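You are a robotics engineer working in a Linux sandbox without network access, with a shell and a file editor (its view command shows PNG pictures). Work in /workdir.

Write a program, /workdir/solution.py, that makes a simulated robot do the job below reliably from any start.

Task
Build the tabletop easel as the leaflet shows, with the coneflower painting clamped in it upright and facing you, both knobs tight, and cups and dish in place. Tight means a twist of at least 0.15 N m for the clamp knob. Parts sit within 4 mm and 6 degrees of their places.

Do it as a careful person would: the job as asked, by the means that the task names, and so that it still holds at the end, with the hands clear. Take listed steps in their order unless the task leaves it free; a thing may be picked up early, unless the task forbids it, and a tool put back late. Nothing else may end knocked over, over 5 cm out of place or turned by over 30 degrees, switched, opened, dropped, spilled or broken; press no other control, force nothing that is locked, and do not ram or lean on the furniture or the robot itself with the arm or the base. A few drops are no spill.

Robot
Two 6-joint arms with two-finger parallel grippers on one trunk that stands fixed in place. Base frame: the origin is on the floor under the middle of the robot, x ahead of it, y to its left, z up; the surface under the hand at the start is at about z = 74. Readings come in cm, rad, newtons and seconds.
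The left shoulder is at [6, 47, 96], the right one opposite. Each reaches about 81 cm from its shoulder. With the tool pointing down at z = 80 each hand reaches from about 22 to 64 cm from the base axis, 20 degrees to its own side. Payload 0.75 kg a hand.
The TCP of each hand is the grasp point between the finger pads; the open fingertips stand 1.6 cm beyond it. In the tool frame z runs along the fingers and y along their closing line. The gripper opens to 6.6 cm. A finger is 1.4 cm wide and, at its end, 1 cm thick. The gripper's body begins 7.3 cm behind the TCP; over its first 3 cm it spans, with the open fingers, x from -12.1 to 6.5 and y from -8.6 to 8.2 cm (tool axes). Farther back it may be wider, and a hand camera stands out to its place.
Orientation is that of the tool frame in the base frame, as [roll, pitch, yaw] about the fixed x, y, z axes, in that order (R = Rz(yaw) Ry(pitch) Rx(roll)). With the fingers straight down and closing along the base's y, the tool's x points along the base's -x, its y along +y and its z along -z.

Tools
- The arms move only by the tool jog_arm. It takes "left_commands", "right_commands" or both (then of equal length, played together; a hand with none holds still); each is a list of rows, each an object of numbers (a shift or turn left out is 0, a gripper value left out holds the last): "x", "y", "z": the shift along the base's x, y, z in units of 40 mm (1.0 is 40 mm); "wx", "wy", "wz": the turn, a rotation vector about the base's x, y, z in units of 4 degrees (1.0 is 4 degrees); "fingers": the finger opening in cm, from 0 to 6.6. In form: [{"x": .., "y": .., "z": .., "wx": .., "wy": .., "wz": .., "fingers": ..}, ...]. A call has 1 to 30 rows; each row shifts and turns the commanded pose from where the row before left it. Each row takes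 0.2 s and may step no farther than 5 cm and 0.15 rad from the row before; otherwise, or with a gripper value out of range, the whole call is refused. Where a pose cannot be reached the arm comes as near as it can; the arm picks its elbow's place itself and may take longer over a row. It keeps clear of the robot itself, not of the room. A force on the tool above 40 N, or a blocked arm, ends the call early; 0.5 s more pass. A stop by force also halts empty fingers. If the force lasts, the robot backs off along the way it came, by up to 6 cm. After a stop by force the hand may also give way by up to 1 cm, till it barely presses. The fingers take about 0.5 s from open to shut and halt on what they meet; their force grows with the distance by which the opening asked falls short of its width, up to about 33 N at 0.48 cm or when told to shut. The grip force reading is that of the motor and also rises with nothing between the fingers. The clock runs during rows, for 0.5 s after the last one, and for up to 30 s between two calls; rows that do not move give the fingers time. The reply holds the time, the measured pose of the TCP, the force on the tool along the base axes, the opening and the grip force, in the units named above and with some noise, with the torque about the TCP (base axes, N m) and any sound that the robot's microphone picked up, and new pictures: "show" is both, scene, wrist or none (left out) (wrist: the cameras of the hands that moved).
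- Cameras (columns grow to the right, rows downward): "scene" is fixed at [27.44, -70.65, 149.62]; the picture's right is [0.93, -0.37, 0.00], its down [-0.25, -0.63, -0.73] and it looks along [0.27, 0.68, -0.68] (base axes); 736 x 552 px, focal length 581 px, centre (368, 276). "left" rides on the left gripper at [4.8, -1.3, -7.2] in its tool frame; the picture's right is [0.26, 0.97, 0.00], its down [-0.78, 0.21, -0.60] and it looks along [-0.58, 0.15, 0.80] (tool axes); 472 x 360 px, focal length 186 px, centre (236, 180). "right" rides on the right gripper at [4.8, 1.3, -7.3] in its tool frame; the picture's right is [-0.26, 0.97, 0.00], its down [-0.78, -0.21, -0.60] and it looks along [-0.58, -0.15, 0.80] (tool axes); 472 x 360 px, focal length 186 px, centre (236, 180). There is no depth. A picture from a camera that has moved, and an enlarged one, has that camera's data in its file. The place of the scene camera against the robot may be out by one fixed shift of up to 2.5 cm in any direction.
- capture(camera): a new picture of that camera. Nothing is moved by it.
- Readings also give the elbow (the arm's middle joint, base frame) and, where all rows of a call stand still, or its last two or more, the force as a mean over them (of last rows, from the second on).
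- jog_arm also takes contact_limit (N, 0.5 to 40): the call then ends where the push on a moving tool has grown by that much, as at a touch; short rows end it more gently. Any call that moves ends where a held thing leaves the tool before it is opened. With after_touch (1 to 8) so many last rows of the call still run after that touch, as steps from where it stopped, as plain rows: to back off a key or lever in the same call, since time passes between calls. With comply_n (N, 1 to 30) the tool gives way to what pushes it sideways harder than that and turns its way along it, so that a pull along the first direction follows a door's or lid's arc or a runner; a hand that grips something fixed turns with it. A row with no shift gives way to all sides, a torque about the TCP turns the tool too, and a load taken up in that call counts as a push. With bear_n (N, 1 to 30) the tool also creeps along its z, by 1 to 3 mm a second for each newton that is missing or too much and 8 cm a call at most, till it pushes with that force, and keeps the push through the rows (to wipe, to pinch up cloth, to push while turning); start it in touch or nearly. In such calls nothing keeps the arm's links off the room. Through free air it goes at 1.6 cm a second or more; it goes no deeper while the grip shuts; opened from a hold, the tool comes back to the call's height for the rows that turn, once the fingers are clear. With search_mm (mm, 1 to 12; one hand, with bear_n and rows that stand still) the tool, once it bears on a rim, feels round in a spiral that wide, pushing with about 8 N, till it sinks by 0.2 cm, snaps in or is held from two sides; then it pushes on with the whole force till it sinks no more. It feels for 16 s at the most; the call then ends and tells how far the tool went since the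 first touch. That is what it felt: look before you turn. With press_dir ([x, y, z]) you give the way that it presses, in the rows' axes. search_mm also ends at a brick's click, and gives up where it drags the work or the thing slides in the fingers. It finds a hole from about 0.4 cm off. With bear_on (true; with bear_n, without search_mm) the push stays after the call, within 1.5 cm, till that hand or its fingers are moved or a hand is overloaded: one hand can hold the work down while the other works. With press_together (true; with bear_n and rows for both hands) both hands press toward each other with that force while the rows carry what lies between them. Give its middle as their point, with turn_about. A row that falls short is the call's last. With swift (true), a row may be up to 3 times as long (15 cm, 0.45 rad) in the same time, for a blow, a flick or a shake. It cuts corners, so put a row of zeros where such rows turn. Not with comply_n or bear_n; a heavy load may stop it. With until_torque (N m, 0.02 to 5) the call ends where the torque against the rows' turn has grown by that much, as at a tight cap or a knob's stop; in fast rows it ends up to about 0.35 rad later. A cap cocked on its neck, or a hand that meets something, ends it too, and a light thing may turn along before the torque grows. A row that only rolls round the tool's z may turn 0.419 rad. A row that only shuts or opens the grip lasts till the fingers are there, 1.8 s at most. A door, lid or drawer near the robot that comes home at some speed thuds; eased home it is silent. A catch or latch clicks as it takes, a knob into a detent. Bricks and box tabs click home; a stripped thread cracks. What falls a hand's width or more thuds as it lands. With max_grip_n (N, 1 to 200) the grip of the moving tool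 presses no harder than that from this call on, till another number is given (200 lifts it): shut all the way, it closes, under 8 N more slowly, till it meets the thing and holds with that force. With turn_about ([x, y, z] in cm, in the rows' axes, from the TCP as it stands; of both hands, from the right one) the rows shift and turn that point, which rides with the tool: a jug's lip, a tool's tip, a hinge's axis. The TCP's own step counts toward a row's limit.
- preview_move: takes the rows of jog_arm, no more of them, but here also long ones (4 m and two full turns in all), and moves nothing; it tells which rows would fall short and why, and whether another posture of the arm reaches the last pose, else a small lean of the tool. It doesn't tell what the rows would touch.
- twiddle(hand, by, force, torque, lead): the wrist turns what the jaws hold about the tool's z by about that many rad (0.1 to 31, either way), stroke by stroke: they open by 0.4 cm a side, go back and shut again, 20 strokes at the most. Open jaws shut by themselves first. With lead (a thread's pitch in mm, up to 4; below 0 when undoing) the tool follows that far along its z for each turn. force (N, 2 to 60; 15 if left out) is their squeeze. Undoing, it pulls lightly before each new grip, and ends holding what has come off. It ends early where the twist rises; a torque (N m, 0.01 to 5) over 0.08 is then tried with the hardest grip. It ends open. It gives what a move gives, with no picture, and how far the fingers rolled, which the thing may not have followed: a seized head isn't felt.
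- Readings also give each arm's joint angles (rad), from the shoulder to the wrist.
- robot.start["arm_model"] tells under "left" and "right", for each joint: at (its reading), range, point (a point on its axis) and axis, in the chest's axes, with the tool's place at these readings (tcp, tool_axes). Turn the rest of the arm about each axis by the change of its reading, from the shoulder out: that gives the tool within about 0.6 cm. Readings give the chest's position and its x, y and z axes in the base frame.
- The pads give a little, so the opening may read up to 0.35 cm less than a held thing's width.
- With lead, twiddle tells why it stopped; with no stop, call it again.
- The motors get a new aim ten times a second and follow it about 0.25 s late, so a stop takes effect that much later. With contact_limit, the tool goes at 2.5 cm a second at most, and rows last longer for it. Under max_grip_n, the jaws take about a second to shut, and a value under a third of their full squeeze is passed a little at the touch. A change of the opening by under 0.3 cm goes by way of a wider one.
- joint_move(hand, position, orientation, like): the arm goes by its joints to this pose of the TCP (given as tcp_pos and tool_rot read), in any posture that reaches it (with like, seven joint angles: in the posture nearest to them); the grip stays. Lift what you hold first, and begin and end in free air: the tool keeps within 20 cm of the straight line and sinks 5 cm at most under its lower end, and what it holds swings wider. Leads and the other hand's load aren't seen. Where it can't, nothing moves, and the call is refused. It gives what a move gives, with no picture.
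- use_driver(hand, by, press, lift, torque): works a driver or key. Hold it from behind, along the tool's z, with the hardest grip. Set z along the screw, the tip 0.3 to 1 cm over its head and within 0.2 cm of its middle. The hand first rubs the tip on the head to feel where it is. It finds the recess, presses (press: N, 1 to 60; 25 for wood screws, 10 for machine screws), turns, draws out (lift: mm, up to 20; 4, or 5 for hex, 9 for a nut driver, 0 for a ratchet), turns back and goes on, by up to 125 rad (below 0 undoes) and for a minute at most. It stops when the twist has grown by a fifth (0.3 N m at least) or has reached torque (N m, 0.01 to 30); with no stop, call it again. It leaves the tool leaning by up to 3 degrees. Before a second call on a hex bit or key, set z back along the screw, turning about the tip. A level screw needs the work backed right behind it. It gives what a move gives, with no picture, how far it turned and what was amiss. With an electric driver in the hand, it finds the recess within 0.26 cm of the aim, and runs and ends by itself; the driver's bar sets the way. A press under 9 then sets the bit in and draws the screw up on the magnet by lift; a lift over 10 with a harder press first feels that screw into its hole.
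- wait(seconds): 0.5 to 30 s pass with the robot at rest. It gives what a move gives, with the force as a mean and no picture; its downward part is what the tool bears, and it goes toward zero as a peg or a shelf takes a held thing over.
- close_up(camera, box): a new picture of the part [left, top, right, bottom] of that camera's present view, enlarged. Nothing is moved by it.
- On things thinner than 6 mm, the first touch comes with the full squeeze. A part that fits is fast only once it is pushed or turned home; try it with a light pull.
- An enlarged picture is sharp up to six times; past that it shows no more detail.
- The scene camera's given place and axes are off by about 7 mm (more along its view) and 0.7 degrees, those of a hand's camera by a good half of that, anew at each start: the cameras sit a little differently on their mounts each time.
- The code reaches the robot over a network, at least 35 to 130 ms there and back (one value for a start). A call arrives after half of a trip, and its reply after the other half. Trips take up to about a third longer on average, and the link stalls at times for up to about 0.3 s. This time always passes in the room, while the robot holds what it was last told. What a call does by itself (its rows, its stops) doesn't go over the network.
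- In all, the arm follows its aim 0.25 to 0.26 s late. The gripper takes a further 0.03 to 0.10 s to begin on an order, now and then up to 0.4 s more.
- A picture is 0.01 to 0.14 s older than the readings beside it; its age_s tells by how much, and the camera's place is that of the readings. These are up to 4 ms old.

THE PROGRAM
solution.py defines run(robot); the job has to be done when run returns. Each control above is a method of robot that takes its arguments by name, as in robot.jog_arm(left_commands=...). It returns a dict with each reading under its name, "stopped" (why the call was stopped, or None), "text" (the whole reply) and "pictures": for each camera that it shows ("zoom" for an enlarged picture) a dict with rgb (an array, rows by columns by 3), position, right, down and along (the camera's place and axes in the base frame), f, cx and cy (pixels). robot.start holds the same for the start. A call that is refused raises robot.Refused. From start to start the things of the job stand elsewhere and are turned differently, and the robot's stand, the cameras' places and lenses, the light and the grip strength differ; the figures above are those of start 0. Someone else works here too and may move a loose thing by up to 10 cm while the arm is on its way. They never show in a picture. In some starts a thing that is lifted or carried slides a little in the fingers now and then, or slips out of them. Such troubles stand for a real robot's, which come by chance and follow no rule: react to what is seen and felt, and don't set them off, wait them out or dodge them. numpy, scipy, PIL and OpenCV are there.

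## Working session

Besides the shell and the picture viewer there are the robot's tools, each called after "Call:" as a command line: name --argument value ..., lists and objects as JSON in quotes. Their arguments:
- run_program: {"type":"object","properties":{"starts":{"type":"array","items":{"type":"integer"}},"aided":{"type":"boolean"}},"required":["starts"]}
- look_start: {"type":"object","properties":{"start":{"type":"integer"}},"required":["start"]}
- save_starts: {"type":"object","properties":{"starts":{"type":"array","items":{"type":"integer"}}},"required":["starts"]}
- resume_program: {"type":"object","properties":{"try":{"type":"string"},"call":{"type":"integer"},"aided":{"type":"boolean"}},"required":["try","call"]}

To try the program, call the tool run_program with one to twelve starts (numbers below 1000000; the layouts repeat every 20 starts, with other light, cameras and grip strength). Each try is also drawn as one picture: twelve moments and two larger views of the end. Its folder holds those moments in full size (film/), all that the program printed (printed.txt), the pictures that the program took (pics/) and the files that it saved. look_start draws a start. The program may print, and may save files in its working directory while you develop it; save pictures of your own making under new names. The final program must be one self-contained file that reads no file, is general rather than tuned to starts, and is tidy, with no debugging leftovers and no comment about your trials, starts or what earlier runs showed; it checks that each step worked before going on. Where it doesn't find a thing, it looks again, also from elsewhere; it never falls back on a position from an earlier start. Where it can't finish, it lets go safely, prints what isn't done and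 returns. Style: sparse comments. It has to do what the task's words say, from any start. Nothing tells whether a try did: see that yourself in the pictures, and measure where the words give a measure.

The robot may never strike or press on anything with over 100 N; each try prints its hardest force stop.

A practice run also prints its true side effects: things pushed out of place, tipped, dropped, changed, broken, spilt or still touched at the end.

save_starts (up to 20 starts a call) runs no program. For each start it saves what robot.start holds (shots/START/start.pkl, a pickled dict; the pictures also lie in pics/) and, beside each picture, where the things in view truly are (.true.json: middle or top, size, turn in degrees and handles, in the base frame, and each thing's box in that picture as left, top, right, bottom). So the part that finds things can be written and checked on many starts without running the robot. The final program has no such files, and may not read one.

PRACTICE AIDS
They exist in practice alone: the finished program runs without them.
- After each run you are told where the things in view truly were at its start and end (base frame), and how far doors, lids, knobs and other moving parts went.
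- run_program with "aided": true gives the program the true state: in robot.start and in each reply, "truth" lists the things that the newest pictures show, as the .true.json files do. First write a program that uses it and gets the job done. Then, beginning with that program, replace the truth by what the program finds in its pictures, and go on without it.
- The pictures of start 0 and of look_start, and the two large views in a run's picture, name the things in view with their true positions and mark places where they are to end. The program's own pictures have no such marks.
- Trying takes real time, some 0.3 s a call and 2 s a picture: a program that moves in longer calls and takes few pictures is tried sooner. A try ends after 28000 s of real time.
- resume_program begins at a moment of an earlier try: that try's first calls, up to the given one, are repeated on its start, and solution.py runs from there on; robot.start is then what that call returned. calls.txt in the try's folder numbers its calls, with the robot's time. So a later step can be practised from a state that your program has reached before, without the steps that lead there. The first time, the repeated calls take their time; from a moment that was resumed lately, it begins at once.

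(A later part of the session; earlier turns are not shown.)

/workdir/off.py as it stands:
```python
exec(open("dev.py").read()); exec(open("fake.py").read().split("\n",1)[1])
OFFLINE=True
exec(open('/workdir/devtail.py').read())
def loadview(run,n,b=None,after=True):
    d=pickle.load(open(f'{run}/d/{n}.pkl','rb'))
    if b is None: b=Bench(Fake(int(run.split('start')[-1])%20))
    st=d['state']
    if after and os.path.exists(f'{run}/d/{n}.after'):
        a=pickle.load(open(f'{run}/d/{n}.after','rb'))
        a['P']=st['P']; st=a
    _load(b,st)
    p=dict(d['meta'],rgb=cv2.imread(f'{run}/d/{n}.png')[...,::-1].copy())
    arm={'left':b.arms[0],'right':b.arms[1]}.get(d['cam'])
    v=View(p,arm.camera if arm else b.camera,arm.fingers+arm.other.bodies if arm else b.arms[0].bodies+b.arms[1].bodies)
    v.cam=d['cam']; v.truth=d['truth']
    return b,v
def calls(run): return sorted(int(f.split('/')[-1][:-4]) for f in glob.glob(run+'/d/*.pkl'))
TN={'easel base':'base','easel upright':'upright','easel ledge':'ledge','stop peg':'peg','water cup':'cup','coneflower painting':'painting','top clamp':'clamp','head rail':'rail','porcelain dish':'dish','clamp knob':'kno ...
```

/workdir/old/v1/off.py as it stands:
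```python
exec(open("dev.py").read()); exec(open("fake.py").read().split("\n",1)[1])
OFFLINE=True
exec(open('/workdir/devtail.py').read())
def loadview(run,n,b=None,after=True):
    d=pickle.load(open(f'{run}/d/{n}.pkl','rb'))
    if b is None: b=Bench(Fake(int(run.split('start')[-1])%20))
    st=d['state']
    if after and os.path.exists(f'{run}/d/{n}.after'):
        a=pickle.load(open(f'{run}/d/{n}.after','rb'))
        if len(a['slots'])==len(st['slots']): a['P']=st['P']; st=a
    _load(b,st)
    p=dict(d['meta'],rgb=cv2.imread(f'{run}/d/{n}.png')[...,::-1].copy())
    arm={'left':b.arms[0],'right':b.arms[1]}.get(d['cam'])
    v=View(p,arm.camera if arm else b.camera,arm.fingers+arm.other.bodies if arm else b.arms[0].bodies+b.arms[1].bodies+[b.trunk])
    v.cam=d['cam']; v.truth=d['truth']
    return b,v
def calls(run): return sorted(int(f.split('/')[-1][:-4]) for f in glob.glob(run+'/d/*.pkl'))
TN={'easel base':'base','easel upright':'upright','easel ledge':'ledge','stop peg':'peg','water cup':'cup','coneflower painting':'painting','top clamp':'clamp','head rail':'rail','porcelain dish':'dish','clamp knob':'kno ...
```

```bash
cd /workdir; cat src/h_build.py src/x_run.py
```

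```text
# ---------------------------------------------------------------- the easel

def corners_first(x, y, lean, inward, last):
    """Tracks on which a foot dips one of its corners into the socket, finds both walls and straightens up."""
    steps = ((-inward, 0.2, 1), (-inward, -0.3, 1), (0.15, -0.4, 1), (0.2, -0.45, 0.65), (0.2, -0.5, 0.3), (0.15, -0.6, 0.05), (0, -last, 0))
    return np.array([[pose(across * way + down * Z) @ turn(np.cross(Z, way), share * lean, way * (x, y, 0))
                      for across, down, share in steps] for way in box(SIDES, SIDES, (0,))])


LEDGE_Z, RAIL_TOP = PEG_HOLE + 0.7, SHOULDER + 1.2
PITCH, SNUG, HOME = 0.1, 0.17, 0.27
TIGHT, PATIENCE = 0.16, 9000
HEIGHTS = {'ledge': LEDGE_Z, 'clamp': LEDGE_Z + 12.6, 'rail': SHOULDER}
ORDER = (('upright', 1), ('upright', -1), ('peg', 1), ('peg', -1), ('ledge', 0), ('painting', 0), ('clamp', 0), ('rail', 0),
         ('knob', 1), ('knob', -1), ('dish', 0), ('cup', 1), ('cup', -1))
EASEL = Shape([box((-9.7, 9.7), (-10.5, 10.5), (0, 6)), apply(FRAME, bar((-2, 1.6), (0, RAIL_TOP + 1.6))),
               apply(FRAME, bar((-3.7, 0), (6, 9.5)))], step=None)


class Builder(Hands):
    def __init__(self, robot):
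        super().__init__(robot)
        self.outline, self.setbacks = Body('easel', EASEL, parent=self.base), 0

    def placed(self, *names):
        return [p for p in self.parts if p.name in names and p.placed]

    def occupant(self, name, side):
        return next((p for p in self.placed(name) if p.side == side), None)

    def post(self, side):
        """The frame of an upright, or of where it is to stand."""
        upright = self.occupant('upright', side)
        return upright.T if upright else self.outline.T @ FRAME @ shift(y=side * SPAN)

    def easel(self):
        left, right = self.post(1), self.post(-1)
        return pose((left + right)[:3, 3] / 2, facing((left + right)[:3, 2], apply(left, Z * SHAFT) - apply(right, Z * SHAFT)))

    def place(self, name, side):
        base, posts, slots = self.base, self.placed('upright'), [(0, s * SPAN, 0) for s in SIDES]
        ledge, rail = self.occupant('ledge', 0), self.occupant('rail', 0)
        if name == 'upright':
            return Place(lambda: self.outline.T @ FRAME @ shift(y=side * SPAN), SOCKET, [base], entries=corners_first(0.69, 0.99, 20, 0.2, 1.2))
        if name == 'peg':
            return Place(lambda: self.post(side) @ shift(-0.81, 0, PEG_HOLE) @ turn(Y, -90), 2, posts + [base], [(0, 0, -2)])
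        if name in HEIGHTS:
            top, above = (STUD, 1.5) if name == 'rail' else (SHOULDER, 3.1)
            return Place(lambda: self.easel() @ shift(z=HEIGHTS[name]), top - HEIGHTS[name], posts, slots, above=above)
        if name == 'painting':
            return Place(lambda: pose(apply(ledge.T if ledge else self.easel() @ shift(z=LEDGE_Z), (-1.05, 0, 1.6)),
                                      (self.easel() @ turn(Y, -5))[:3, :3]), 0.68, self.placed('ledge') + posts, slots, above=1.5)
        if name == 'knob':
            def seat():
                return apply(inv(self.post(side)) @ rail.T, (0, 0, 1.2))[2] if rail else RAIL_TOP
            return Thread(lambda: self.post(side) @ shift(z=seat()), STUD - RAIL_TOP, posts + self.placed('rail'))
        entries = corners_first(2.1, 3.2, 12, 0.3, 0.9) if name == 'dish' else shift(z=np.array([(0.25, -1.1)]))
        return Recess(lambda: self.outline.T @ shift(-6.365, 7.21 * side, PLATE - 0.7), 0.7, [base], entries=entries)

    def choose(self, name, place):
        """The part to use for a place: the one in hand, the one on its way in, or the nearest."""
        for attempt in range(3):
            if attempt:
                self.hunt()
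            parts = [p for p in self.parts if p.name == name and not p.placed]
            if parts:
                return min(parts, key=lambda p: (not p.held, not self.engaged(p, place), abs(p.centre[1] - place.pose()[1, 3])))
        raise Stuck('no %s was found' % name)

    def site_base(self):
        """Turns the base on the board till it faces the robot; once it bears parts, only if it is far off."""
        if self.base.placed and not self.gauge_easel():
            self.base.placed = False
            self.take_stock()
        for _ in range(6):
            if not self.base.found:
                self.hunt()
                continue
            goal, slack = self.board.T @ shift(-5.65, 0, 0), 3 if self.placed('upright') else 1
            degrees = heading(inv(goal) @ self.base.T)
            self.base.placed = self.base.level = abs(degrees) < 4 * slack and apart(goal, self.base.T)[0] < 2 + slack
            if self.base.placed:
                return
            log('SITE',*apart(goal,self.base.T)) #DEV
            self.empty_hands()
            turns = goal @ shift(y=-0.7 * (abs(degrees) > 15)) @ turn(Z, np.linspace(degrees, 0, 2 + int(abs(degrees) / 15)))
            poses = np.concatenate([[self.base.T], turns, [goal]])
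            for count in range(len(poses), 2, -2):
                arm = self.seize(self.base, poses[:count], all_holds('base'))
                if arm:
                    break
            else:
                self.base.placed = self.base.level = abs(degrees) < 25
                if self.base.placed:
                    return
                break
            self.carry(arm, shift(z=0.15) @ poses[1:count], 1)
            arm.target = None
            arm.settle(poses[count - 1] @ inv(self.base.local), 0.2, tries=2)
            self.let_go(arm)
            self.unsettle(self.base, 0.5)
            self.identify(arm, self.base)
            self.take_stock()
        raise Mishap('the base cannot be made to face the robot')

    def free(self, part):
        """Sees to it that the part can be picked up."""
        for attempt in range(16):
            if self.ease(part) < np.inf and attempt > 1:
                self.take_stock()
            if not part.found:
                raise Mishap('the %s has gone' % part.name)
            if self.ease(part) < np.inf:
                return
            if not attempt:
                self.inspect(part)
                continue
            for other in self.parts:
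                if other not in (part, self.base) and not other.placed and norm(other.centre - part.centre) < 22:
                    other.found = False
                    helps = self.ease(part) < np.inf
                    other.found = True
                    if helps and other.name != 'painting' and self.ease(other) < np.inf:
                        log('IN THE WAY',other.name) #DEV
                        self.fetch(other, self.place(other.name, 1), aside=True)
                        break
            else:
                self.shove(part)

    def make_room(self):
        """Sets aside the parts that the easel would stand on or put out of reach."""
        self.site_base()
        for part in sorted(self.parts, key=lambda p: not p.held):
            if not part.placed and part.name not in ('upright', 'painting'):
                self.free(part)
                if (part.held or self.ease(part, more=[self.outline]) > self.ease(part) + 2
                        or self.room_of(part, part.T, [self.outline]) < 0):
                    log('ASIDE',part.name) #DEV
                    self.fetch(part, self.place(part.name, 1), aside=True)

    def touches(self, arm, points, way, scatter, bodies):
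        """Poses in which the shut fingertips stand at one of the points, pointing about that way; their costs and joint angles."""
        ways = unit(RANDOM.normal(size=(900, 3)) * scatter + way)
        R = rot(ways * RANDOM.uniform(-np.pi, np.pi, (900, 1))) @ swing(Z, ways)
        lead = (box((-0.7, 0.7), (-1, 1), (0,)) @ R.swapaxes(1, 2) @ way).max(1)
        T = pose(RANDOM.choice(points, 900) - 1.6 * ways - np.outer(lead, way), R)
        cost, q = arm.reach(T[:, None] @ shift(z=np.array((-6, -3, 0))), 0, bodies, 0.1)
        return T, cost + 0.4 * (1 - ways @ way) / scatter ** 2, np.nan_to_num(q)

    def hold_down(self, arm, others):
        """Presses the base onto the board with the shut fingertips, from where they keep clear of the other bodies."""
        points = apply(self.base.T, box((-6.365,), (-7.21, 0, 7.21), (PLATE + 0.4,)))
        T, cost, q = self.touches(arm, points, -Z, 0.45, self.scenery(None) + others)
        cost += 8 / np.maximum(arm.room(q[:, -1], 0, others), 0.1)
        if cost.min() == np.inf:
            raise Mishap('there is no way to hold the easel down')
        T = T[cost.argmin()]
        self.travel(arm, q[cost.argmin(), 0], 0)
        arm.slide(T)
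        arm.settle(T, 0.25, tries=2)
        arm.slide(shift(z=-1.9) @ T, 0.7, pressing=True)
        log('   holding down',arm.name,T[:3,2],arm.T[2,3]-T[2,3],arm.force) #DEV

    def poke(self, peg, place):
        """Pushes a peg home with the shut fingertips."""
        way, before, out = -place.pose()[:3, 2], place.pose(), self.short(peg, place)
        points = apply(place.pose(out + 1.5 + 0.5), box((-0.4, -0.55, -0.7), (0,), (0,)))
        T, cost, q, arm = min([(*self.touches(arm, points, way, 0.2, self.scenery(peg)), arm) for arm in self.arms],
                              key=lambda option: option[1].min())
        if cost.min() == np.inf:
            raise Mishap('the peg cannot be pushed in')
        self.park(arm.other)
        self.travel(arm, q[cost.argmin(), 0], 3)
        self.sight(peg, place)
        T = place.pose() @ inv(before) @ T[cost.argmin()]
        arm.slide(T @ shift(z=-2), fingers=0)
        arm.slide(T)
        arm.settle(T, 0.15, PAD, tries=3)
        arm.slide(pose(way * (out + 1)) @ T, 0.5, pressing=True)
        log('   POKE',arm.name,'out %.2f'%out,'went %.2f'%((arm.T-T)[:3,3]@way),between(T[:3,2],way),arm.force) #DEV
        arm.draw_back()

    def trace(self, part, place, views):
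        """Finds how far along its way into the place a part is; False if it isn't there."""
        before, results = self.belief.save(), []
        for out in np.arange(0, place.depth + 0.1, 0.4 + place.depth / 12):
            part.local, part.parent, part.found, part.level = inv(self.base.T) @ place.pose(out), self.base, True, False
            self.belief.forget(part, spread((0.07, 0.07, 0.25), 2.5))
            self.fit(views, place.sight + [part], 0.3)
            match = matches(views, part, self.blockers())
            log('    trace',part.name,'%.2f'%out,len(match),'%.2f'%(np.sum(match)/(len(match)+1e-9)),'%.2f'%self.short(part,place)) #DEV
            if len(match) > 20 and match.mean() > 0.52 and self.engaged(part, place):
                results.append((np.sum(match - 0.45), self.belief.save()))
            self.belief.restore(before)
        if results:
            self.belief.restore(max(results, key=first)[1])
        return bool(results)

    def review(self, part, place):
        """Looks from close by at a place in the easel; True if the part is in it or on its way in."""
        points = np.vstack([apply(place.pose(out), part.shape.corners) for out in (0, place.depth)])
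        arms = sorted(self.arms, key=lambda arm: (arm.held is not None, -arm.side * apply(inv(self.base.T), points)[:, 1].mean()))
        for arm in arms:
            if not arm.held:
                self.park(arm.other)
                head = points[(points - points.mean(0)) @ place.pose()[:3, 2] >= 0]
                way, scope = unit(points.mean(0) - arm.shoulder.T[:3, 3]), 45
                if part.name == 'peg':
                    way, scope = self.base.T[:3, :3] @ (0.45, -arm.side, -0.1), 18
                self.travel(arm, self.vantage(arm, head, 15 + part.shape.radius + place.depth / 2, way, scope), OPEN)
                self.gauge_easel()
                if self.trace(part, place, self.views([arm], points + RANDOM.normal(size=points.shape) * 0.3)):
                    log('   REVIEW',part.name,offset(inv(place.pose())@part.T)*(1,1,1,57,57,57)) #DEV
                    return True
        return False

    def secure(self, peg, place):
        """Sees to it that a peg is all the way in; False if it can't be made out."""
        for _ in range(4):
            if not self.review(peg, place):
                return False
            if self.short(peg, place) < SNUG:
                break
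            self.poke(peg, place)
        return self.short(peg, place) < HOME

    def screw_on(self, arm, knob, place):
        """Sets the knob on its stud and gives it a first turn."""
        for _ in range(4):
            self.line_up(arm, knob, place, shift(z=0.25))
            if norm((inv(place.pose()) @ knob.T)[:2, 3]) < 0.22:
                break
        turns = place.pose(place.depth - 0.5) @ turn(Z, np.arange(0, -61, -10))
        self.carry(arm, turns[0])
        far = arm.reach(shift(z=0.5) @ turns[None] @ inv(knob.local), arm.width + LOOSE, self.obstacles(arm))[0] < np.inf
        with contextlib.suppress(Mishap):
            self.carry(arm, turns[1:7 if far else 4], 1.5)
        log('   on stud',offset(inv(place.pose())@knob.T),arm.force) #DEV

    def stroking(self, knob, place):
        """The arm, joint angles and track in the knob's frame with which the knob is best turned from the side."""
        holds, out = all_holds('knob'), self.short(knob, place)
        holds = holds.only((holds.width > 2) & (holds.G[:, 0, 2, 2] < -0.4))
        options = [(*self.steering(knob, place.pose(out) @ turn(Z, np.linspace(0, -d, 2 + d // 20)), holds), d)
                   for d in (150, 120, 90, 60, 45)]
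        cost, arm, G, width, q, degrees = min(options, key=lambda option: option[0] + 400 / option[-1])
        if cost == np.inf:
            raise Mishap('the knob cannot be turned')
        log('   strokes',arm.name,degrees,G[:3,2]) #DEV
        self.park(arm.other)
        self.travel(arm, q, width + WIDER)
        return arm, turn(Z, np.linspace(0, -degrees, 13)) @ G, degrees / 360

    def stroke(self, arm, track, knob, gripping):
        """Turns the hand along the track and back; returns the twist that it felt at the far end."""
        gap = arm.gap
        arm.slide(track[0])
        arm.settle(track[0], 0.18, PAD, tries=2)
        if gripping:
            arm.grip(0)
        arm.slide(pose(-0.2 * knob.T[:3, 2]) @ track[1:], 3, pressing=True)
        twist, arm.target = arm.twist(knob.T), None
        log('   STROKE',gripping,offset(inv(track[-1])@arm.T)[:3],arm.force,'raw %.2f'%(arm.torque@knob.T[:3,2]),'gap %.2f'%arm.gap,'twist %.2f'%twist) #DEV
        if gripping:
            arm.grip(gap)
        arm.slide(track[::-1] @ shift(z=-1), 3.5)
        return twist

    def turn_down(self, knob, place):
        """Turns the knob by a few turns at most, the other hand holding the easel down; True once it is tight."""
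        arm, track, share = self.stroking(knob, place)
        swept = arm.line(place.pose(self.short(knob, place)) @ track)[::8]
        self.hold_down(arm.other, [body for q in swept for body in arm.bodies_at(q)])
        idle, hard, heights = None, 0, []
        while hard < 3 and len(heights) < (6 if heights and heights[-1] < 0.16 else 3):
            for body in [knob, self.base] + self.placed('upright', 'rail'):
                self.unsettle(body, 0.08)
            self.sight(knob, place)
            heights.append(self.short(knob, place))
            log('   HEIGHT %.3f'%heights[-1],'easel',(inv(self.board.T)@self.base.T)[:2,3],'%.1f'%heading(self.base.T),[(t['yaw'],t['centre'][2]) for t in self.robot.truth or () if t['name']=='clamp knob' and norm(t['centre']-knob.centre)<6]) #DEV
            T = pose(knob.T[:3, 3] - PITCH / 2 * knob.T[:3, 2], place.pose()[:3, :3]) @ track
            if idle is None and heights[-1] < 0.2:
                idle = max(self.stroke(arm, T, knob, False) for _ in range(2))
            for _ in range(int(np.ceil(1 / share))):
                if hard < 3:
                    twist = self.stroke(arm, T, knob, True)
                    hard += idle is not None and twist > idle + TIGHT
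        arm.draw_back()
        arm.other.draw_back(5, shift(z=1.5))
        return hard >= 3

    def tighten(self, knob, place):
        """Screws the knob tight, pushing the pegs back in whenever the rocking has made them creep."""
        for _ in range(4):
            tight = self.turn_down(knob, place)
            for peg in self.placed('peg'):
                self.secure(peg, self.place('peg', peg.side))
            self.site_base()
            if tight:
                return
        raise Mishap('the knob does not get tight')

    def insert(self, part, place):
        """Fetches a part and puts it in its place, or a knob on its stud."""
        self.free(part)
        arm = self.fetch(part, place)
        self.bring(arm, part, place)
        self.check_hold(arm)
        self.watch(arm.other, place)
        self.sight(part, place)
        (self.screw_on if part.name == 'knob' else self.put_in)(arm, part, place)
        return arm

    def fit_part(self, name, side):
        self.site_base()
        place = self.place(name, side)
        part, arm = self.choose(name, place), None
        log('STEP',name,side) #DEV
        try:
            if part.held or not self.engaged(part, place):
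                arm = self.insert(part, place)
            elif name not in ('knob', 'peg') and self.short(part, place) > HOME:
                self.square(part, place.pose())
                arm = self.seize(part, place.pose(np.linspace(self.short(part, place), place.last, 5)), all_holds(name))
                if arm and place.last:
                    self.carry(arm, place.pose(place.depth + 0.7))
                    self.put_in(arm, part, place)
            if arm and type(place) is Place:
                self.press_home(arm, part, place)
                self.carry(arm, place.pose(-0.1))
        except Mishap:
            if part.held and self.engaged(part, place, 1):
                self.back_out(self.holder(part), part, place)
            raise
        if arm:
            self.release(arm, part, place)
        if name == 'knob' and self.engaged(part, place):
            self.tighten(part, place)
        if name == 'peg' and self.short(part, place) > SNUG:
            self.secure(part, place)
        if not self.home(part, place):
            raise Mishap('the %s is not home' % name)
        self.belief.attach(part, self.base)
        part.placed, part.side = True, side
        checkpoint('in_%s%d'%(part.name,self.kit.index(part))) #DEV

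    def check_easel(self):
        """Looks at the parts that were put in. Those that are no longer home count as not placed if they can be
        put in anew; the names of the others are returned."""
        parts, doubtful = [self.occupant(*step) for step in ORDER if self.occupant(*step)], []
        if not parts or not self.base.placed:
            return doubtful
        points = np.vstack([p.corners for p in parts])
        for arm in self.arms:
            way = unit(points.mean(0) - arm.shoulder.T[:3, 3] * (1, 0.4, 1))
            self.travel(arm, self.vantage(arm, points, 26, way), OPEN)
        self.gauge_easel()
        for part in parts:
            views, place = self.views(self.arms, part.corners), self.place(part.name, part.side)
            self.unsettle(part, 0.1)
            self.fit(views, place.sight + [part], 0.55)
            log('   CHECK',part.name,'%.2f'%self.borne_out(views,part),offset(inv(place.pose())@part.T)*(1,1,1,57,57,57)) #DEV
            if self.belied(views, part, 0.45) or not self.home(part, place):
                doubtful.append(part)
        amiss = []
        for part in doubtful:
            place = self.place(part.name, part.side)
            if not ((self.secure if part.name == 'peg' else self.review)(part, place) and self.home(part, place)):
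                part.placed = part.name not in ('dish', 'cup', parts[-1].name)
                amiss += [part.name] * part.placed
        return amiss

    def home(self, part, place):
        return self.engaged(part, place) and self.short(part, place) < HOME

    def empty_hands(self):
        for arm in self.arms:
            if arm.held:
                self.fetch(arm.held, self.place(arm.held.name, 1), aside=True)

    def recover(self):
        """Finds out how things stand after a mishap."""
        for arm in self.arms:
            arm.target = None
            if arm.held is self.base:
                self.let_go(arm)
            if arm.held:
                arm.grip(0)
                if arm.gap < 0.6 * (arm.width - 0.1) - 0.05:
                    self.belief.attach(arm.held, self.base)
                    arm.held.found, arm.held = False, None
            if not arm.held:
                arm.grip(arm.gap + 1)
        lost = []
        for part in self.kit:
            if part.parent is self.base and not part.placed:
                places = [self.place(*step) for step in self.steps_left() if step[0] == part.name and self.base.placed]
                if not (places and norm(part.centre - places[0].pose()[:3, 3]) < 25 and self.review(part, places[0])):
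                    self.belief.attach(part, None)
                    part.local, part.found = shift(z=min(BOARD_Z + 3 - part.centre[2], 0)) @ part.T, False
                    lost.append(part)
        self.take_stock(lost)

    def steps_left(self):
        return [step for step in ORDER if not self.occupant(*step)]

    def persist(self, action, *arguments):
        """Does something, and after a mishap finds out how things stand and tries again."""
        for attempt in range(10):
            try:
                if attempt:
                    self.recover()
                return action(*arguments)
            except (Mishap, self.robot.Refused) as trouble:
                log('MISHAP',str(trouble)[:200]) #DEV
                reason = str(trouble)
            if self.arms[0].time > PATIENCE:
                break
            self.setbacks += 1
        raise Stuck(reason)

    def next_step(self):
        if self.setbacks % 3 == 2:
            self.empty_hands()
            self.check_easel()
            self.setbacks += 1
            self.recover()
        self.fit_part(*self.steps_left()[0])
        self.setbacks = 0

    def build(self):
        """Takes the steps in their order; returns the names of the parts that don't look right in the end."""
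        self.persist(self.get_bearings)
        checkpoint('seen') #DEV
        with contextlib.suppress(Stuck):
            self.persist(self.make_room)
        for _ in range(4):
            self.setbacks = 0
            while self.steps_left():
                self.persist(self.next_step)
            self.persist(self.site_base)
            amiss = self.persist(self.check_easel)
            if not self.steps_left():
                return amiss
            self.persist(self.recover)
        raise Stuck('parts keep coming out of their places')

    def withdraw(self):
        """Sets down what is still held and takes the hands clear."""
        for action in (self.empty_hands, *[functools.partial(self.park, arm) for arm in self.arms]):
            try:
                action()
            except (Mishap, self.robot.Refused) as trouble:
                print('While taking the hands clear:', trouble)


def run(robot):
    builder = Builder(robot)
    try:
        amiss = builder.build()
    except Stuck as trouble:
        print('Stopped because %s. Not done:' % trouble, ', '.join(step[0] for step in builder.steps_left()) or 'the last check')
    else:
        print('All parts were put in, but these do not look right: ' + ', '.join(amiss) if amiss else 'The easel is built.')
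    builder.withdraw()
```

```bash
cd /workdir; cat src/f_bench.py; cat exp9.py; cat lg2.sh
```

```text
# ---------------------------------------------------------------- the bench and looking at it

class Part(Body):
    def __init__(self, name):
        super().__init__(name, SHAPES[name])
        self.found = self.placed = self.level = False
        self.side = 0

    @property
    def held(self):
        return isinstance(self.parent, Hand)

    @property
    def corners(self):
        return apply(self.T, self.shape.corners)


class Bench:
    def __init__(self, robot):
        self.robot, self.belief = robot, Belief()
        self.trunk = Body('trunk', TRUNK)
        self.arms = [Arm(robot, self.belief, side, self.trunk) for side in SIDES]
        for arm, other in zip(self.arms, self.arms[::-1]):
            arm.pair, arm.other = self.arms, other
        self.camera = Body('scene camera', local=stated_pose(robot.start['pictures']['scene']), parent=self.trunk)
        self.belief.forget(self.trunk, spread((2.5, 2.5, 0.5), (0.2, 0.2, 1.2)))
        self.belief.forget(self.camera, spread(1.5, 0.8))
        self.board = Body('board', SHAPES['board'], shift(47, 0, BOARD_Z))
        self.rests = Body('rests', SHAPES['rests'], parent=self.board)
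        self.leaflet = Body('leaflet', SHAPES['leaflet'], shift(23, 35, TABLE_Z - BOARD_Z) @ turn(Y, 27), self.board)
        self.table, room = Body('table', TABLE, parent=self.board), Body('room', ROOM, parent=self.board)
        self.fixed = [self.board, self.rests, self.leaflet, self.table, room, self.trunk]
        self.kit = [Part(name) for name in KIT]
        self.base = self.kit[0]
        for body in [self.leaflet] + self.kit:
            self.belief.forget(body, spread(0, 0))

    @property
    def parts(self):
        return [p for p in self.kit if p.found]

    def blockers(self):
        return self.fixed[:3] + self.parts

    def obstacles(self, arm, without=()):
        return self.fixed + arm.other.bodies + [p for p in self.parts if p is not arm.held and p not in without]

    def travel(self, arm, q, fingers=None):
        for _ in range(4):
            arm.follow(arm.route(q, self.obstacles(arm)), fingers=None if arm.held else fingers)
            cm, degrees = apart(arm.T, arm.fk(q))
            if np.abs(arm.q - q).max() < 0.08 or cm < 1.5 and degrees < 5 and np.abs(arm.q - q).max() < 0.4:
                return
        raise Mishap('the %s arm did not get to its place' % arm.name)

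    def park(self, arm):
        """Draws the arm back to where it is least in the scene camera's way."""
        if arm.home is None:
            homes = np.array([(yaw * arm.side, *fold) for yaw in (0, 0.3, 0.7, 1.2, 1.6) for fold in FOLDS])
            points = apply(self.board.T, box(np.arange(-20, 25, 4), np.arange(-46, 50, 4), (1, 20)))
            covered = [hidden(self.camera.T[:3, 3], points, arm.bodies_at(q)).mean() for q in homes]
            cost = covered + 0.0003 * np.arange(len(homes)) + (arm.room(homes, OPEN, self.fixed) < 2.9)
            arm.home = homes[np.argmin(cost)]
        if apart(arm.T, arm.fk(arm.home))[0] > 3 or norm(arm.q - arm.home) > 0.8:
            self.travel(arm, arm.home)

    def screens(self, arm=None):
        return arm.fingers + arm.other.bodies if arm else self.arms[0].bodies + self.arms[1].bodies

    def pixels(self, arm, points):
        """Where the points lie in the whole picture of a hand's camera or the scene's, as shares of its size."""
        whole, camera = self.robot.start['pictures'][arm.name if arm else 'scene'], arm.camera if arm else self.camera
        local = apply(inv(camera.T), points)
        return whole['f'] * local[:, :2] / np.maximum(local[:, 2:], 0.1) / whole['rgb'].shape[1::-1] + 0.5

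    def shows(self, arm, points, without=()):
        """The share of the points that a hand's camera or the scene's can see."""
        eye = (arm.camera if arm else self.camera).T[:3, 3]
        covered = hidden(eye, points, self.screens(arm) + [b for b in self.blockers() if b not in without])
        return np.mean(~covered & np.all(np.abs(self.pixels(arm, points) - 0.5) < 0.48, 1))

    def snap(self, arm=None, points=None, most=5.5):
        """A view from a hand's camera or else the scene's, enlarged round the points if there are any."""
        if points is None:
            return self.crop(arm)
        uv = np.clip(self.pixels(arm, points), 0, 1)
        return self.crop(arm, (uv.min(0) + uv.max(0)) / 2, max(np.ptp(uv, axis=0).max() * 1.15, 1 / most))

    def crop(self, arm, middle=None, share=1.0):
        name = arm.name if arm else 'scene'
        if share < 0.85:
            corner, size = np.clip(middle - share / 2, 0, 1 - share), self.robot.start['pictures'][name]['rgb'].shape[1::-1]
            reply = self.robot.close_up(camera=name, box=[int(v) for v in np.r_[corner * size, (corner + share) * size]])
        else:
            reply = self.robot.capture(camera=name)
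        return View(reply['pictures']['zoom' if share < 0.85 else name], arm.camera if arm else self.camera, self.screens(arm))

    def tiles(self):
        """Enlarged scene views that cover the table."""
        uv = self.pixels(None, apply(self.board.T, box(np.arange(-20, 29, 4), np.arange(-48, 53, 4), (-1, 3))))
        uv, views = uv[np.all((uv > 0) & (uv < 1), 1)], []
        middles = box(*[np.linspace(0.2, 0.8, 13)] * 2, (0,))[:, :2]
        while len(uv):
            inside = np.abs(uv - middles[:, None]).max(2) < 0.2001
            best = np.argmax(inside.sum(1) * inside[:, np.argmax(norm(uv - uv.mean(0), axis=1))])
            views.append(self.crop(None, middles[best], 0.43))
            uv = uv[~inside[best]]
        return views

    def fit(self, views, bodies, least=0.45):
        return fit(self.belief, views, bodies, self.blockers(), least)[0] >= least

    def borne_out(self, views, part):
        """How well the views bear out the part's pose."""
        match = matches(views, part, self.blockers())
        return match.mean() if len(match) > 20 else 0.0

    def belied(self, views, part, least):
        """Whether the views should show much of the part, and don't."""
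        match = matches(views, part, self.blockers())
        return len(match) > max(20, 0.45 * len(matches(views, part, []))) and match.mean() < least

    def orient(self, view, without=()):
        """Places a view's camera by all that lies still in it."""
        return self.fit([view], [self.board, self.rests] + [p for p in self.parts if p not in without and not p.held], 0.35)

    def unsettle(self, part, cm):
        """Allows for the part having stirred by about that much."""
        half, middle = np.ptp(part.shape.corners, axis=0) / 2, part.T @ pose(part.shape.centre)
        if part.held:
            self.belief.loosen(part, spread((cm, 0.1 * cm, cm), (3 * cm, 12 * cm, 2 * cm)), part.parent.T @ pose(PAD))
        elif part.level:
            self.belief.loosen(part, spread((cm, cm, 0.003), (0.01, 0.01, cm / part.shape.radius / DEG)), pose(part.centre))
        else:
            self.belief.loosen(part, spread(0.7 * cm, cm / np.sqrt(half @ half - half ** 2) / DEG), middle)

    def vantage(self, arm, points, distance, way=-Z, leeway_degrees=35):
        """Joint angles from which a hand's camera sees the points from about that distance along that way."""
        points = np.reshape(points, (-1, 3))
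        sights = unit(unit(way) + RANDOM.normal(size=(700, 3)) * leeway_degrees * DEG / 2)
        ranges = distance * RANDOM.uniform(0.85, 1.25, 700)
        R = rot(sights * RANDOM.uniform(-np.pi, np.pi, (700, 1))) @ swing(unit((0, -0.3, 1)), sights)
        cameras = pose(points.mean(0) - sights * ranges[:, None], R)
        bodies = self.obstacles(arm)
        cost, q = arm.reach((cameras @ inv(arm.camera.local))[:, None], OPEN, bodies, 2.0)
        cost += 0.25 * norm((q[:, 0] - arm.q) * PACE, axis=1) + (between(sights, way) / leeway_degrees) ** 2
        best = [i for i in np.argsort(np.nan_to_num(cost, nan=np.inf))[:25] if np.isfinite(cost[i])]
        if not best:
            raise Mishap('the %s hand has no place to look from' % arm.name)
        return q[min(best, key=lambda i: cost[i] + 4 * hidden(cameras[i, :3, 3], points, bodies).mean()), 0]

    def find_board(self):
        view = self.snap()
        outlines = [Outline(view, body, [self.board], 8) for body in (self.board, self.rests)]
        shifts = box(np.arange(-14, 14.1, 0.7), np.arange(-20, 20.1, 0.7), (0,))
        score = sum(weight * view.edge_score(view.project(apply(o.body.T, o.body.shape.P[o.index]) + shifts[:, None]),
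                                             o.normal, 2).mean(1) for o, weight in zip(outlines, (1, 0.3)))
        self.board.local = pose(shifts[np.argmax(score)]) @ self.board.local
        if not self.orient(view):
            raise Mishap('the board was not found')
        self.belief.loosen(self.leaflet, spread((3, 4, 0.05), (0.1, 0.7, 4)), pose(self.leaflet.T[:3, 3]))
        found = any(self.fit([view], [self.leaflet], 0.55) for _ in range(4))
        self.leaflet.local = shift(-1.5 if found else -4) @ self.leaflet.local
        self.belief.forget(self.leaflet, spread(0, 0))

    def ground(self):
        return Ground([self.board, self.rests, self.table] + [p for p in self.parts if p is self.base and p.placed])

    def adopt(self, part, poses, views):
        """Fits the part from each of these poses, then turned over and laid level, and keeps what is borne out best."""
        before, results = self.belief.save(), [(0, 0, None, 0, None)]

        def weigh(T, favour, level=False):
            part.local, part.parent, part.found, part.level = T, None, True, level
            self.belief.forget(part, spread(0.04, 0.3))
            self.unsettle(part, 0.25)
            self.fit(views, [part], 0.3)
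            match = matches(views, part, self.blockers())
            log('   ',part.name,'%.2f'%favour,len(match),'%.2f %.0f'%(np.sum(match)/(len(match)+1e-9),np.sum(match-.45)),part.T[2,:3].round(2),part.centre.round(1)) #DEV
            if len(match) > 12:
                results.append((favour * np.sum(match - 0.45), match.mean(), part.T, favour, self.belief.save()))
            self.belief.restore(before)

        for T, favour in poses:
            weigh(T, favour)
        _, share, T, favour, _ = max(results, key=first)
        for flip in FLIPS.get(part.name, ()) if share > 0.45 else ():
            weigh(T @ flip, favour * (0.8 if (T @ flip)[2, :3] @ UPS[part.name][0] < -0.5 else 1))
        for _, share, T, favour, _ in sorted(results, key=first)[-2:]:
            level = self.ground().level(part.name, T) if share > 0.45 else None
            if level is not None:
                weigh(level, 1.25 * favour, True)
        _, share, _, _, best = max(results, key=first)
        if share > 0.58:
            self.belief.restore(best)
        return share > 0.58

    def seek(self, parts, views, last=None):
        """Looks for these parts in the views: everywhere, or round the pose in which one was last known."""
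        search = Search(views, self.board, self.leaflet, self.ground(), [p for p in self.parts if p is not self.base or not p.placed])
        for part in parts:
            for _ in range(2):
                poses, scores = search.candidates(part.name, None if last is None else apply(last, part.shape.centre), 14)
                likely = [(T, s) for T, s in zip(poses, scores) if s > max(0.65 * scores[0], 0.12)]
                if self.adopt(part, likely + ([] if last is None else [(last, max(scores[0], 0.12))]), views):
                    search.known.append(part)
                    sight = unit(part.centre - views[0].camera.T[:3, 3])
                    self.belief.loosen(part, spread((0, 0, 0.05 if part.level else 0.35), 0), pose(part.centre, swing(Z, sight)))
                    break

    def survey(self):
        """Checks that the loose parts lie where they were thought to, and finds those that don't."""
        for arm in self.arms:
            self.park(arm)
        views = self.tiles()
        for view in views:
            self.orient(view)
        for part in self.parts:
            if part.parent is None and not part.placed:
                self.unsettle(part, 0.1)
                self.fit(views, [part], 0.55)
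                part.found = not self.belied(views, part, 0.55)
        self.seek([p for p in self.kit if not p.found], views)

    def hunt(self):
        """Looks for the missing parts again, from new places."""
        self.survey()
        for arm in self.arms:
            for place in RANDOM.permutation(box((-10, 2, 15), (3, 24, 44), (0,)))[:, :2]:
                if len(self.parts) < len(self.kit) and not arm.held:
                    with contextlib.suppress(Mishap):
                        self.scan(arm, [place], 26)
            self.park(arm)

    def scan(self, arm, places, distance=34):
        """Looks at these places on the board with a hand's camera, for the parts that are still missing too."""
        for x, y in places:
            self.travel(arm, self.vantage(arm, apply(self.board.T, (x, y * arm.side, 0)), distance), OPEN)
            view = self.snap(arm)
            if self.orient(view) and len(self.parts) < len(self.kit):
                self.seek([p for p in self.kit if not p.found], [view])

    def gauge_camera(self, arm):
        """Finds how the hand's camera sits, from the fingers at two openings."""
        for gap in (2.0, OPEN):
            arm.grip(gap)
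            arm.send([{}])
            view = self.snap(arm)
            view.screens = arm.tips
            fit(self.belief, [view], arm.tips, [])

    def get_bearings(self):
        for arm in self.arms:
            self.park(arm)
        self.find_board()
        for arm in self.arms:
            arm.home = None
        self.survey()
        for arm in self.arms:
            self.gauge_camera(arm)
            self.scan(arm, ((-8, 8), (14, 10), (12, 32), (-8, 30)))
            self.park(arm)
        if len(self.parts) < len(self.kit):
            self.hunt()
def pry(robot,n):
    b=Builder(robot); b.persist(b.get_bearings); checkpoint('seen'); p=b.kit[3]; pl=b.place('painting',0)
    def lift():
        b.free(p)
        for _ in range(5):
            if p.held: return
            arm,G,w,q,then=b.plan(p,pl); b.pick(arm,p,G,w,q)
    def lay():
        arm=b.holder(p); way=inv(p.local)[:3,2]*(0,1,1); e=np.sign(way)*(np.abs(way)==np.abs(way).max()); L=np.abs(e)@(0,16,11)
        ahead=-b.board.T[:3,1]; R=facing(ahead,-Z)@inv(facing(e,X)); best=None
        for x in (0,3,-3,6,-6):
            far=apply(b.board.T,(x,43.5,-1.1)); Tf=pose(far+.2*Z-ahead*L/2-R@p.shape.centre,R)
            Ts=shift(z=np.array((3,.3,.3)))@turn(np.cross(Z,ahead),np.array((55,55,33)),far)@Tf
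            c,q=arm.reach((Ts@inv(p.local))[None],3,b.obstacles(arm),.1)
            c=c[0]+10*(b.room_of(p,Tf,[o for o in b.scenery(p) if o not in (b.table,b.board)])<.3)
            if best is None or c<best[0]: best=c,q[0,0],Ts,Tf
        log('LAY',best[0]); b.travel(arm,best[1]); arm.slide(best[2][1:]@inv(p.local),1)
        b.belief.attach(p,None); arm.held=None; arm.grip(2); arm.draw_back(5); p.local=best[3]; b.park(arm); b.take_stock([p])
    VAR=[(78,1,78),(78,.5,78),(86,.6,78),(70,.6,78),(86,1.2,78),(78,.6,60),(90,.4,78)]
    def scoop_up(arm,part,G):
        if scoop(part.T, G[None], b.ground())[0][0,0,2,2]>-.9: return Hands.scoop_up(b,arm,part,G)
        s,pre,top=VAR[k]
        PRYING[:]=[(0,s,-.5,0),(0,s,pre,0),(4,s,pre,0),(16,s-2,pre,0),(33,s-10,pre,0),(50,56,pre,0),(66,41,pre,0),(78,24,1,0),(72,45,2,0)]
        arm.slide(scoop(part.T, G[None], b.ground())[0][0, 0] @ shift(z=-2.6), 2)
        b.look_at([arm], part)
        (track,), (gap,), (under,) = scoop(part.T, G[None], b.ground())
        arm.settle(shift(z=.5)@track[0],.15,PAD); arm.settle(shift(z=.03)@track[0],.07,PAD)
        log('VARIANT',s,pre,(arm.T-track[0])[:3,3],arm.force)
        pts=np.vstack([part.corners,part.corners+9*Z])
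        for j in range(1,9):
            arm.slide(shift(z=-.05*(j==1))@track[j],0.6,pressing=True); b.peep(arm,track[j])
            if j in (1,3,6,8): b.snap(None,pts)
        arm.grip(0); log('pry gap',arm.gap)
        if arm.gap>.1: arm.slide(track[5]@shift(y=-np.sign(track[5][2,1])*1.6),1); arm.slide(track[4]@shift(y=-np.sign(track[5][2,1])*1.6),1)
        arm.grip(2.5); arm.draw_back(6,shift(z=.5))
        raise KeyError
    b.persist(lift); log('LIFTED'); lay()
    b.scoop_up=scoop_up; keep=PRYING.copy()
    for k in range(7):
        try:
            PRYING[:]=keep
            log('TRIAL',k,'at',apply(inv(b.board.T),p.centre),'up',p.T[2,:3])
            if not p.found: b.hunt()
            lift(); lay()
        except KeyError:
            b.take_stock([p])
        except Mishap as e:
            log('MISHAP',e); b.recover()
_run=run
def run(robot):
    n=int(_os.getcwd().split('start')[-1])
    guarded(lambda:pry(_Robot(robot),n) if n in PRY_ else _run(_Robot(robot)))
#!/bin/bash
# lg2.sh RUNDIR from to [pattern]: condensed log between call numbers
awk -v a=${2:-0} -v b=${3:-99999} '$1+0>=a && $1+0<=b' /workdir/runs/$1/log.txt | grep -v '|   fit .*[0-9] *[0-9.]*s$\|CHECKPOINT\||     [a-z]* [0-9]\|^  \|^Trace\|^$\|^During' | grep "${4:-.}" | sed 's/  */ /g; s/np.float64//g' | cut -c1-${W:-140}
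```

```bash
cd /workdir; W=190 ./lg2.sh 029_start42 140 290
```

```text
144 268| sight 2 off [-0.04 -0.07 -3.62] [ 0.02 0.25 -0.08]
146 274| push to -0.50: 0.17 [ 0.08 -0.05] [ 1.8 -3.1 5.7]
151 276| sight 2 off [-0.04 -0.06 -3.62] [ 0.41 0.34 -0.14]
153 282| push to -0.50: 0.17 [ 0.06 -0.05] [-0.8 4.6 6.7]
158 283| sight 2 off [-0.04 -0.07 -3.63] [ 0.2 0.21 -0.14]
160 289| push to -0.50: 0.14 [ 0.06 -0.02] [-1.8 4.5 8.3]
166 294| REST upright [-0. 0.05 0.05 -0.05 0.03 0.7 ]
169 294| EASEL 0.80 [-5.59 0.39] 0.6
169 294| STEP upright -1
169 294| PLAN upright [('6.6', 'l', 'tuple'), ('inf', 'l', 'NoneType'), ('inf', 'r', 'NoneType')]
169 294| hold left [ 0. 0. 12.] z [0.97 0. 0.26] y [0. 1. 0.] q [-0.76 0.58 1.48 0.2 0.91 -0.91]
180 318| closing, off by [ 0.04 -0.06 0. ] [-8.3 6.3 3.4]
181 319| gap 1.90 for 1.98
184 321| PLAN upright [('5.2', 'l', 'tuple'), ('inf', 'l', 'NoneType')]
184 321| hold left [ 0.07 -0.01 11.95] z [ 0.96 -0. 0.26] y [0. 1. 0.] q [-0.73 0.69 1.44 0.22 0.84 -0.92]
184 321| to [ 0. 0. 15.] z [ 0. 0.71 -0.71] y [1. 0. 0.]
198 346| closing, off by [0.01 0.11 0.01] [ 1.5 10.9 -6.7]
199 347| gap 1.32 for 1.38
203 355| PLAN upright [('0.5', 'r', 'NoneType')]
203 355| hold right [ 0.01 0.08 15.02] z [ 0. 0.71 -0.7 ] y [ 1. -0. -0.] q [ 1.41 0.52 1.59 -1.08 0.52 0.26]
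206 364| rehold 0.00 0.03 0.00 0.10 0.00 0.08 0.00 0.00 0.00 0.00 0.00
206 364| MISHAP the upright is not in the hand as it should be
218 374| EASEL 0.81 [-5.6 0.39] 0.7
218 374| STEP upright -1
218 374| PLAN upright [('0.5', 'r', 'NoneType')]
218 374| hold right [ 0.01 0.08 15.01] z [ 0. 0.71 -0.7 ] y [ 1. -0. -0.] q [ 0.01 -0.45 0.89 -0.03 0.6 0.02]
221 387| rehold 0.00 0.00 0.00 0.10 0.00 0.09 0.00 0.00 0.00 0.00 0.00
221 387| MISHAP the upright is not in the hand as it should be
232 398| PLAN upright [('inf', 'r', 'NoneType')]
232 398| MISHAP no way was found to bring the upright to its place
242 405| EASEL 0.83 [-5.61 0.39] 0.8
242 405| STEP upright -1
242 405| PLAN upright [('0.5', 'r', 'NoneType')]
242 405| hold right [ 0.01 0.08 15.01] z [ 0. 0.71 -0.7 ] y [ 1. -0. -0.] q [ 0.01 -0.46 0.89 -0.02 0.6 0.01]
245 418| rehold 0.00 0.00 0.00 0.07 0.00 0.11 0.00 0.00 0.00 0.00 0.00
245 418| MISHAP the upright is not in the hand as it should be
257 429| EASEL 0.82 [-5.61 0.38] 0.8
257 429| STEP upright -1
257 429| PLAN upright [('0.5', 'r', 'NoneType')]
257 429| hold right [ 0.01 0.08 15.01] z [ 0. 0.71 -0.7 ] y [ 1. -0. -0.] q [ 0.04 -0.46 0.9 -0.07 0.6 0.03]
260 442| rehold 0.00 0.00 0.00 0.07 0.00 0.12 0.00 0.00 0.00 0.00 0.00
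260 442| MISHAP the upright is not in the hand as it should be
271 453| PLAN upright [('inf', 'r', 'NoneType')]
271 453| MISHAP no way was found to bring the upright to its place
281 460| EASEL 0.82 [-5.61 0.39] 0.8
281 460| STEP upright -1
281 460| PLAN upright [('0.5', 'r', 'NoneType')]
281 460| hold right [ 0.01 0.09 15.01] z [ 0. 0.71 -0.7 ] y [ 1. -0. -0.] q [ 0.02 -0.47 0.91 -0.04 0.6 0.02]
284 473| rehold 0.00 0.02 0.00 0.06 0.00 0.14 0.00 0.00 0.00 0.00 0.00
284 473| MISHAP the upright is not in the hand as it should be
284 473| CAPPED
```

```bash
cd /workdir; cat devtail.py; cat show.py
```

```text
# ======== dev tail
import pickle as _pk, time as _time, glob as _glob, os as _os
_LOG=sys.stdout if globals().get('OFFLINE') else open('log.txt','w',buffering=1); _CALLS=[0,0.0]; _BENCH=[None]; _PIC={}
_MOV=sys.stdout if globals().get('OFFLINE') else open('moves.txt','w',buffering=1)
np.set_printoptions(precision=2,suppress=True,linewidth=200)
LIMIT_=3600; WALL_=6000; MISH_=8; _T0=_time.time(); _MISH=[0]
class _Cap(BaseException): pass
def log(*a): _MISH[0]+=a[0]=='MISHAP'; print('%d %.0f|'%tuple(_CALLS),*a,file=_LOG)
def _state(b):
    allb=list(b.belief.slots)+[b.board]
    def ref(x): return None if x is None else allb.index(x)
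    return dict(P=b.belief.P.copy(),
        bodies=[dict(name=x.name,local=x.local,parent=ref(x.parent),q=getattr(x,'q',None),trim=getattr(x,'trim',None),extra={k:v for k,v in vars(x).items() if isinstance(v,(int,float,str,bool,np.floating,np.bool_,np.integer)) and k!='name'}) for x in allb],
        arms=[dict(aim=a.aim,home=a.home,gap=a.gap,held=ref(a.held),extra={k:v for k,v in vars(a).items() if k in('width','target','closing')}) for a in b.arms],call=_CALLS[0],
        extra={k:v for k,v in vars(b).items() if k in('done','stage')})
def _load(b,s):
    allb=list(b.belief.slots)+[b.board]
    for x,d in zip(allb,s['bodies']):
        x.local=d['local']; x.parent=None if d['parent'] is None else allb[d['parent']]; vars(x).update(d['extra'])
        if d['q'] is not None: x.q=d['q']; x.trim=d['trim']; x.move(np.zeros(12))
    if s['P'] is not None: b.belief.P=s['P'].copy()
    vars(b).update(s.get('extra',{}))
    for a,d in zip(b.arms,s['arms']):
        a.aim=d['aim']; a.home=d['home']; a.held=None if d['held'] is None else allb[d['held']]; vars(a).update(d['extra'])
        T=a.root@joint_frames(a.q)[6]; a.read({a.name+'_tcp_pos':T[:3,3],a.name+'_tool_rot':Rotation.from_matrix(T[:3,:3]).as_euler('xyz'),a.name+'_joint angles':np.insert(a.q*a.signs,2,0),a.name+'_finger_gap':d['gap'],a.name+'_force':[0,0,0],a.name+'_wrist_torque':[0,0,0],'time_s':0})
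    return allb
TN={'easel base':'base','easel upright':'upright','easel ledge':'ledge','stop peg':'peg','water cup':'cup','coneflower painting':'painting','top clamp':'clamp','head rail':'rail','porcelain dish':'dish','clamp knob':'knob'}
def versus(b,truth):
    tb=[t for t in truth if t['name']=='easel board']
    if not tb: return
    W=b.board.T@inv(shift(*tb[0]['centre'][:2],BOARD_Z)@turn(Z,tb[0]['yaw']+90))
    for p in b.kit:
        c=[(norm(apply(W,t['centre'])-p.centre),t) for t in truth if TN.get(t['name'])==p.name]
        if not p.found: log('VS',p.name,'MISSING')
        elif c: e,t=min(c,key=first); log('VS %-8s'%p.name,'err',p.centre-apply(W,t['centre']),'up',p.T[2,:3],'tilt',t['tilt'],'yaw %.0f %.0f'%(heading(p.T),t['yaw']+90),'BAD' if e>.35 else '')
def checkpoint(tag):
    _pk.dump(dict(_state(_BENCH[0]),pictures=_BENCH[0].robot.start['pictures']),open('ck_%s.pkl'%tag,'wb')); log('CHECKPOINT',tag,'cpu %.0f'%_time.process_time())
class _Robot:
    def __init__(s,r): s.r=r; s.start=r.start; s.Refused=r.Refused; s.truth=r.start.get('truth'); s.n=0; _os.makedirs('d',exist_ok=True)
    def __getattr__(s,name):
        def call(**k):
            if _CALLS[1]>LIMIT_ or _time.time()-_T0>WALL_ or _MISH[0]>MISH_: raise _Cap()
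            o=getattr(s.r,name)(**k); _CALLS[0]+=1; _CALLS[1]=o.get('time_s',_CALLS[1]); s.last=o
            if 'left_joint angles' in o and _BENCH[0]:
                print(_CALLS[0],name,*[(a.name[0],(np.delete(o[a.name+'_joint angles'],2)*a.signs).round(2).tolist(),a.aim.round(2).tolist(),o[a.name+'_force'],o[a.name+'_finger_gap']) for a in _BENCH[0].arms if a.name+'_commands' in k],o['text'][:300].split('time_s')[0].replace('\n',' '),file=_MOV)
            if o.get('truth'): s.truth=o['truth']
            if o.get('stopped'): log('STOP',o['stopped'][:200])
            t=o.get('text','')
            for w in ('sound','thud','click','crack'):
                if w in t: log('SOUND',[l for l in t.split('\n') if w in l][0][:150]); break
            for cam,p in (o.get('pictures') or {}).items():
                n=_CALLS[0]; p['call']=n; cv2.imwrite('d/%d.png'%n,np.asarray(p['rgb'])[...,::-1],[cv2.IMWRITE_PNG_COMPRESSION,1])
                st=_state(_BENCH[0]); st['P']=st['P']
                _pk.dump(dict(meta={a:b for a,b in p.items() if a!='rgb'},cam=k.get('camera',cam),state=st,truth=o.get('truth')),open('d/%d.pkl'%n,'wb'))
            return o
        return call
_vi=View.__init__
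def _vinit(s,p,*a,**k): _vi(s,p,*a,**k); s.call=p.get('call',0)
View.__init__=_vinit
_fit=fit
def fit(belief,views,bodies,blockers,least=0.45):
    T0=[b.T for b in bodies]; t=_time.process_time(); r=_fit(belief,views,bodies,blockers,least); b=bodies[-1]
    log('  fit',[v.call for v in views],'+'.join(x.name for x in bodies) if len(bodies)<4 else 'many','%.2f n%d'%r,'moved %.2f %.1f'%apart(T0[-1],b.T),'' if r[0]>=least else 'REJECT','%.2fs'%(_time.process_time()-t))
    if _BENCH[0] is not None and views and not globals().get('OFFLINE'):
        st=_state(_BENCH[0]); st['P']=None
        for v in views: _pk.dump(st,open('d/%d.after'%v.call,'wb'))
    return r
_bi=Bench.__init__
def _binit(s,r): _BENCH[0]=s; _bi(s,r)
Bench.__init__=_binit

def resumed(robot,ck,cls):
    s=_pk.load(open('/workdir/runs/'+ck+'.pkl','rb')); now=robot.start
    robot=_Robot(robot); st=_pk.load(open('/workdir/shots/%d/start.pkl'%(int(ck.split('start')[1].split('/')[0])%20),'rb'))
    robot.start=dict(st,pictures=s.get('pictures',st['pictures'])); b=cls(robot); _load(b,s); _CALLS[0]=s['call']
    if 'left_tcp_pos' in now:
        for a in b.arms: a.read(now)
    return b
def guarded(f):
    import traceback
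    try: f()
    except _Cap: log('CAPPED'); print('CAPPED')
    except Exception: log(traceback.format_exc()); print('EXC',traceback.format_exc()[-300:])
exec(open("off.py").read())
# show.py run cols scale calls... : pictures with fitted outlines
run=sorted(glob.glob('runs/'+sys.argv[1]+'*'))[0]; ims=[]
for n in sys.argv[4:]:
    raw=n.endswith('r'); b,v=loadview(run,int(n.rstrip('rb')),after=not n.endswith('b'))
    im=draw(v,[] if raw else b.parts,b.blockers(),gap=4); cv2.putText(im,n,(3,16),0,.6,(0,255,255),2); ims.append(cv2.resize(im,(472,360),interpolation=cv2.INTER_AREA) if float(sys.argv[3])<=1 else im)
cv2.imwrite('v/a.png',mont(ims,int(sys.argv[2]),min(float(sys.argv[3]),1)))
```

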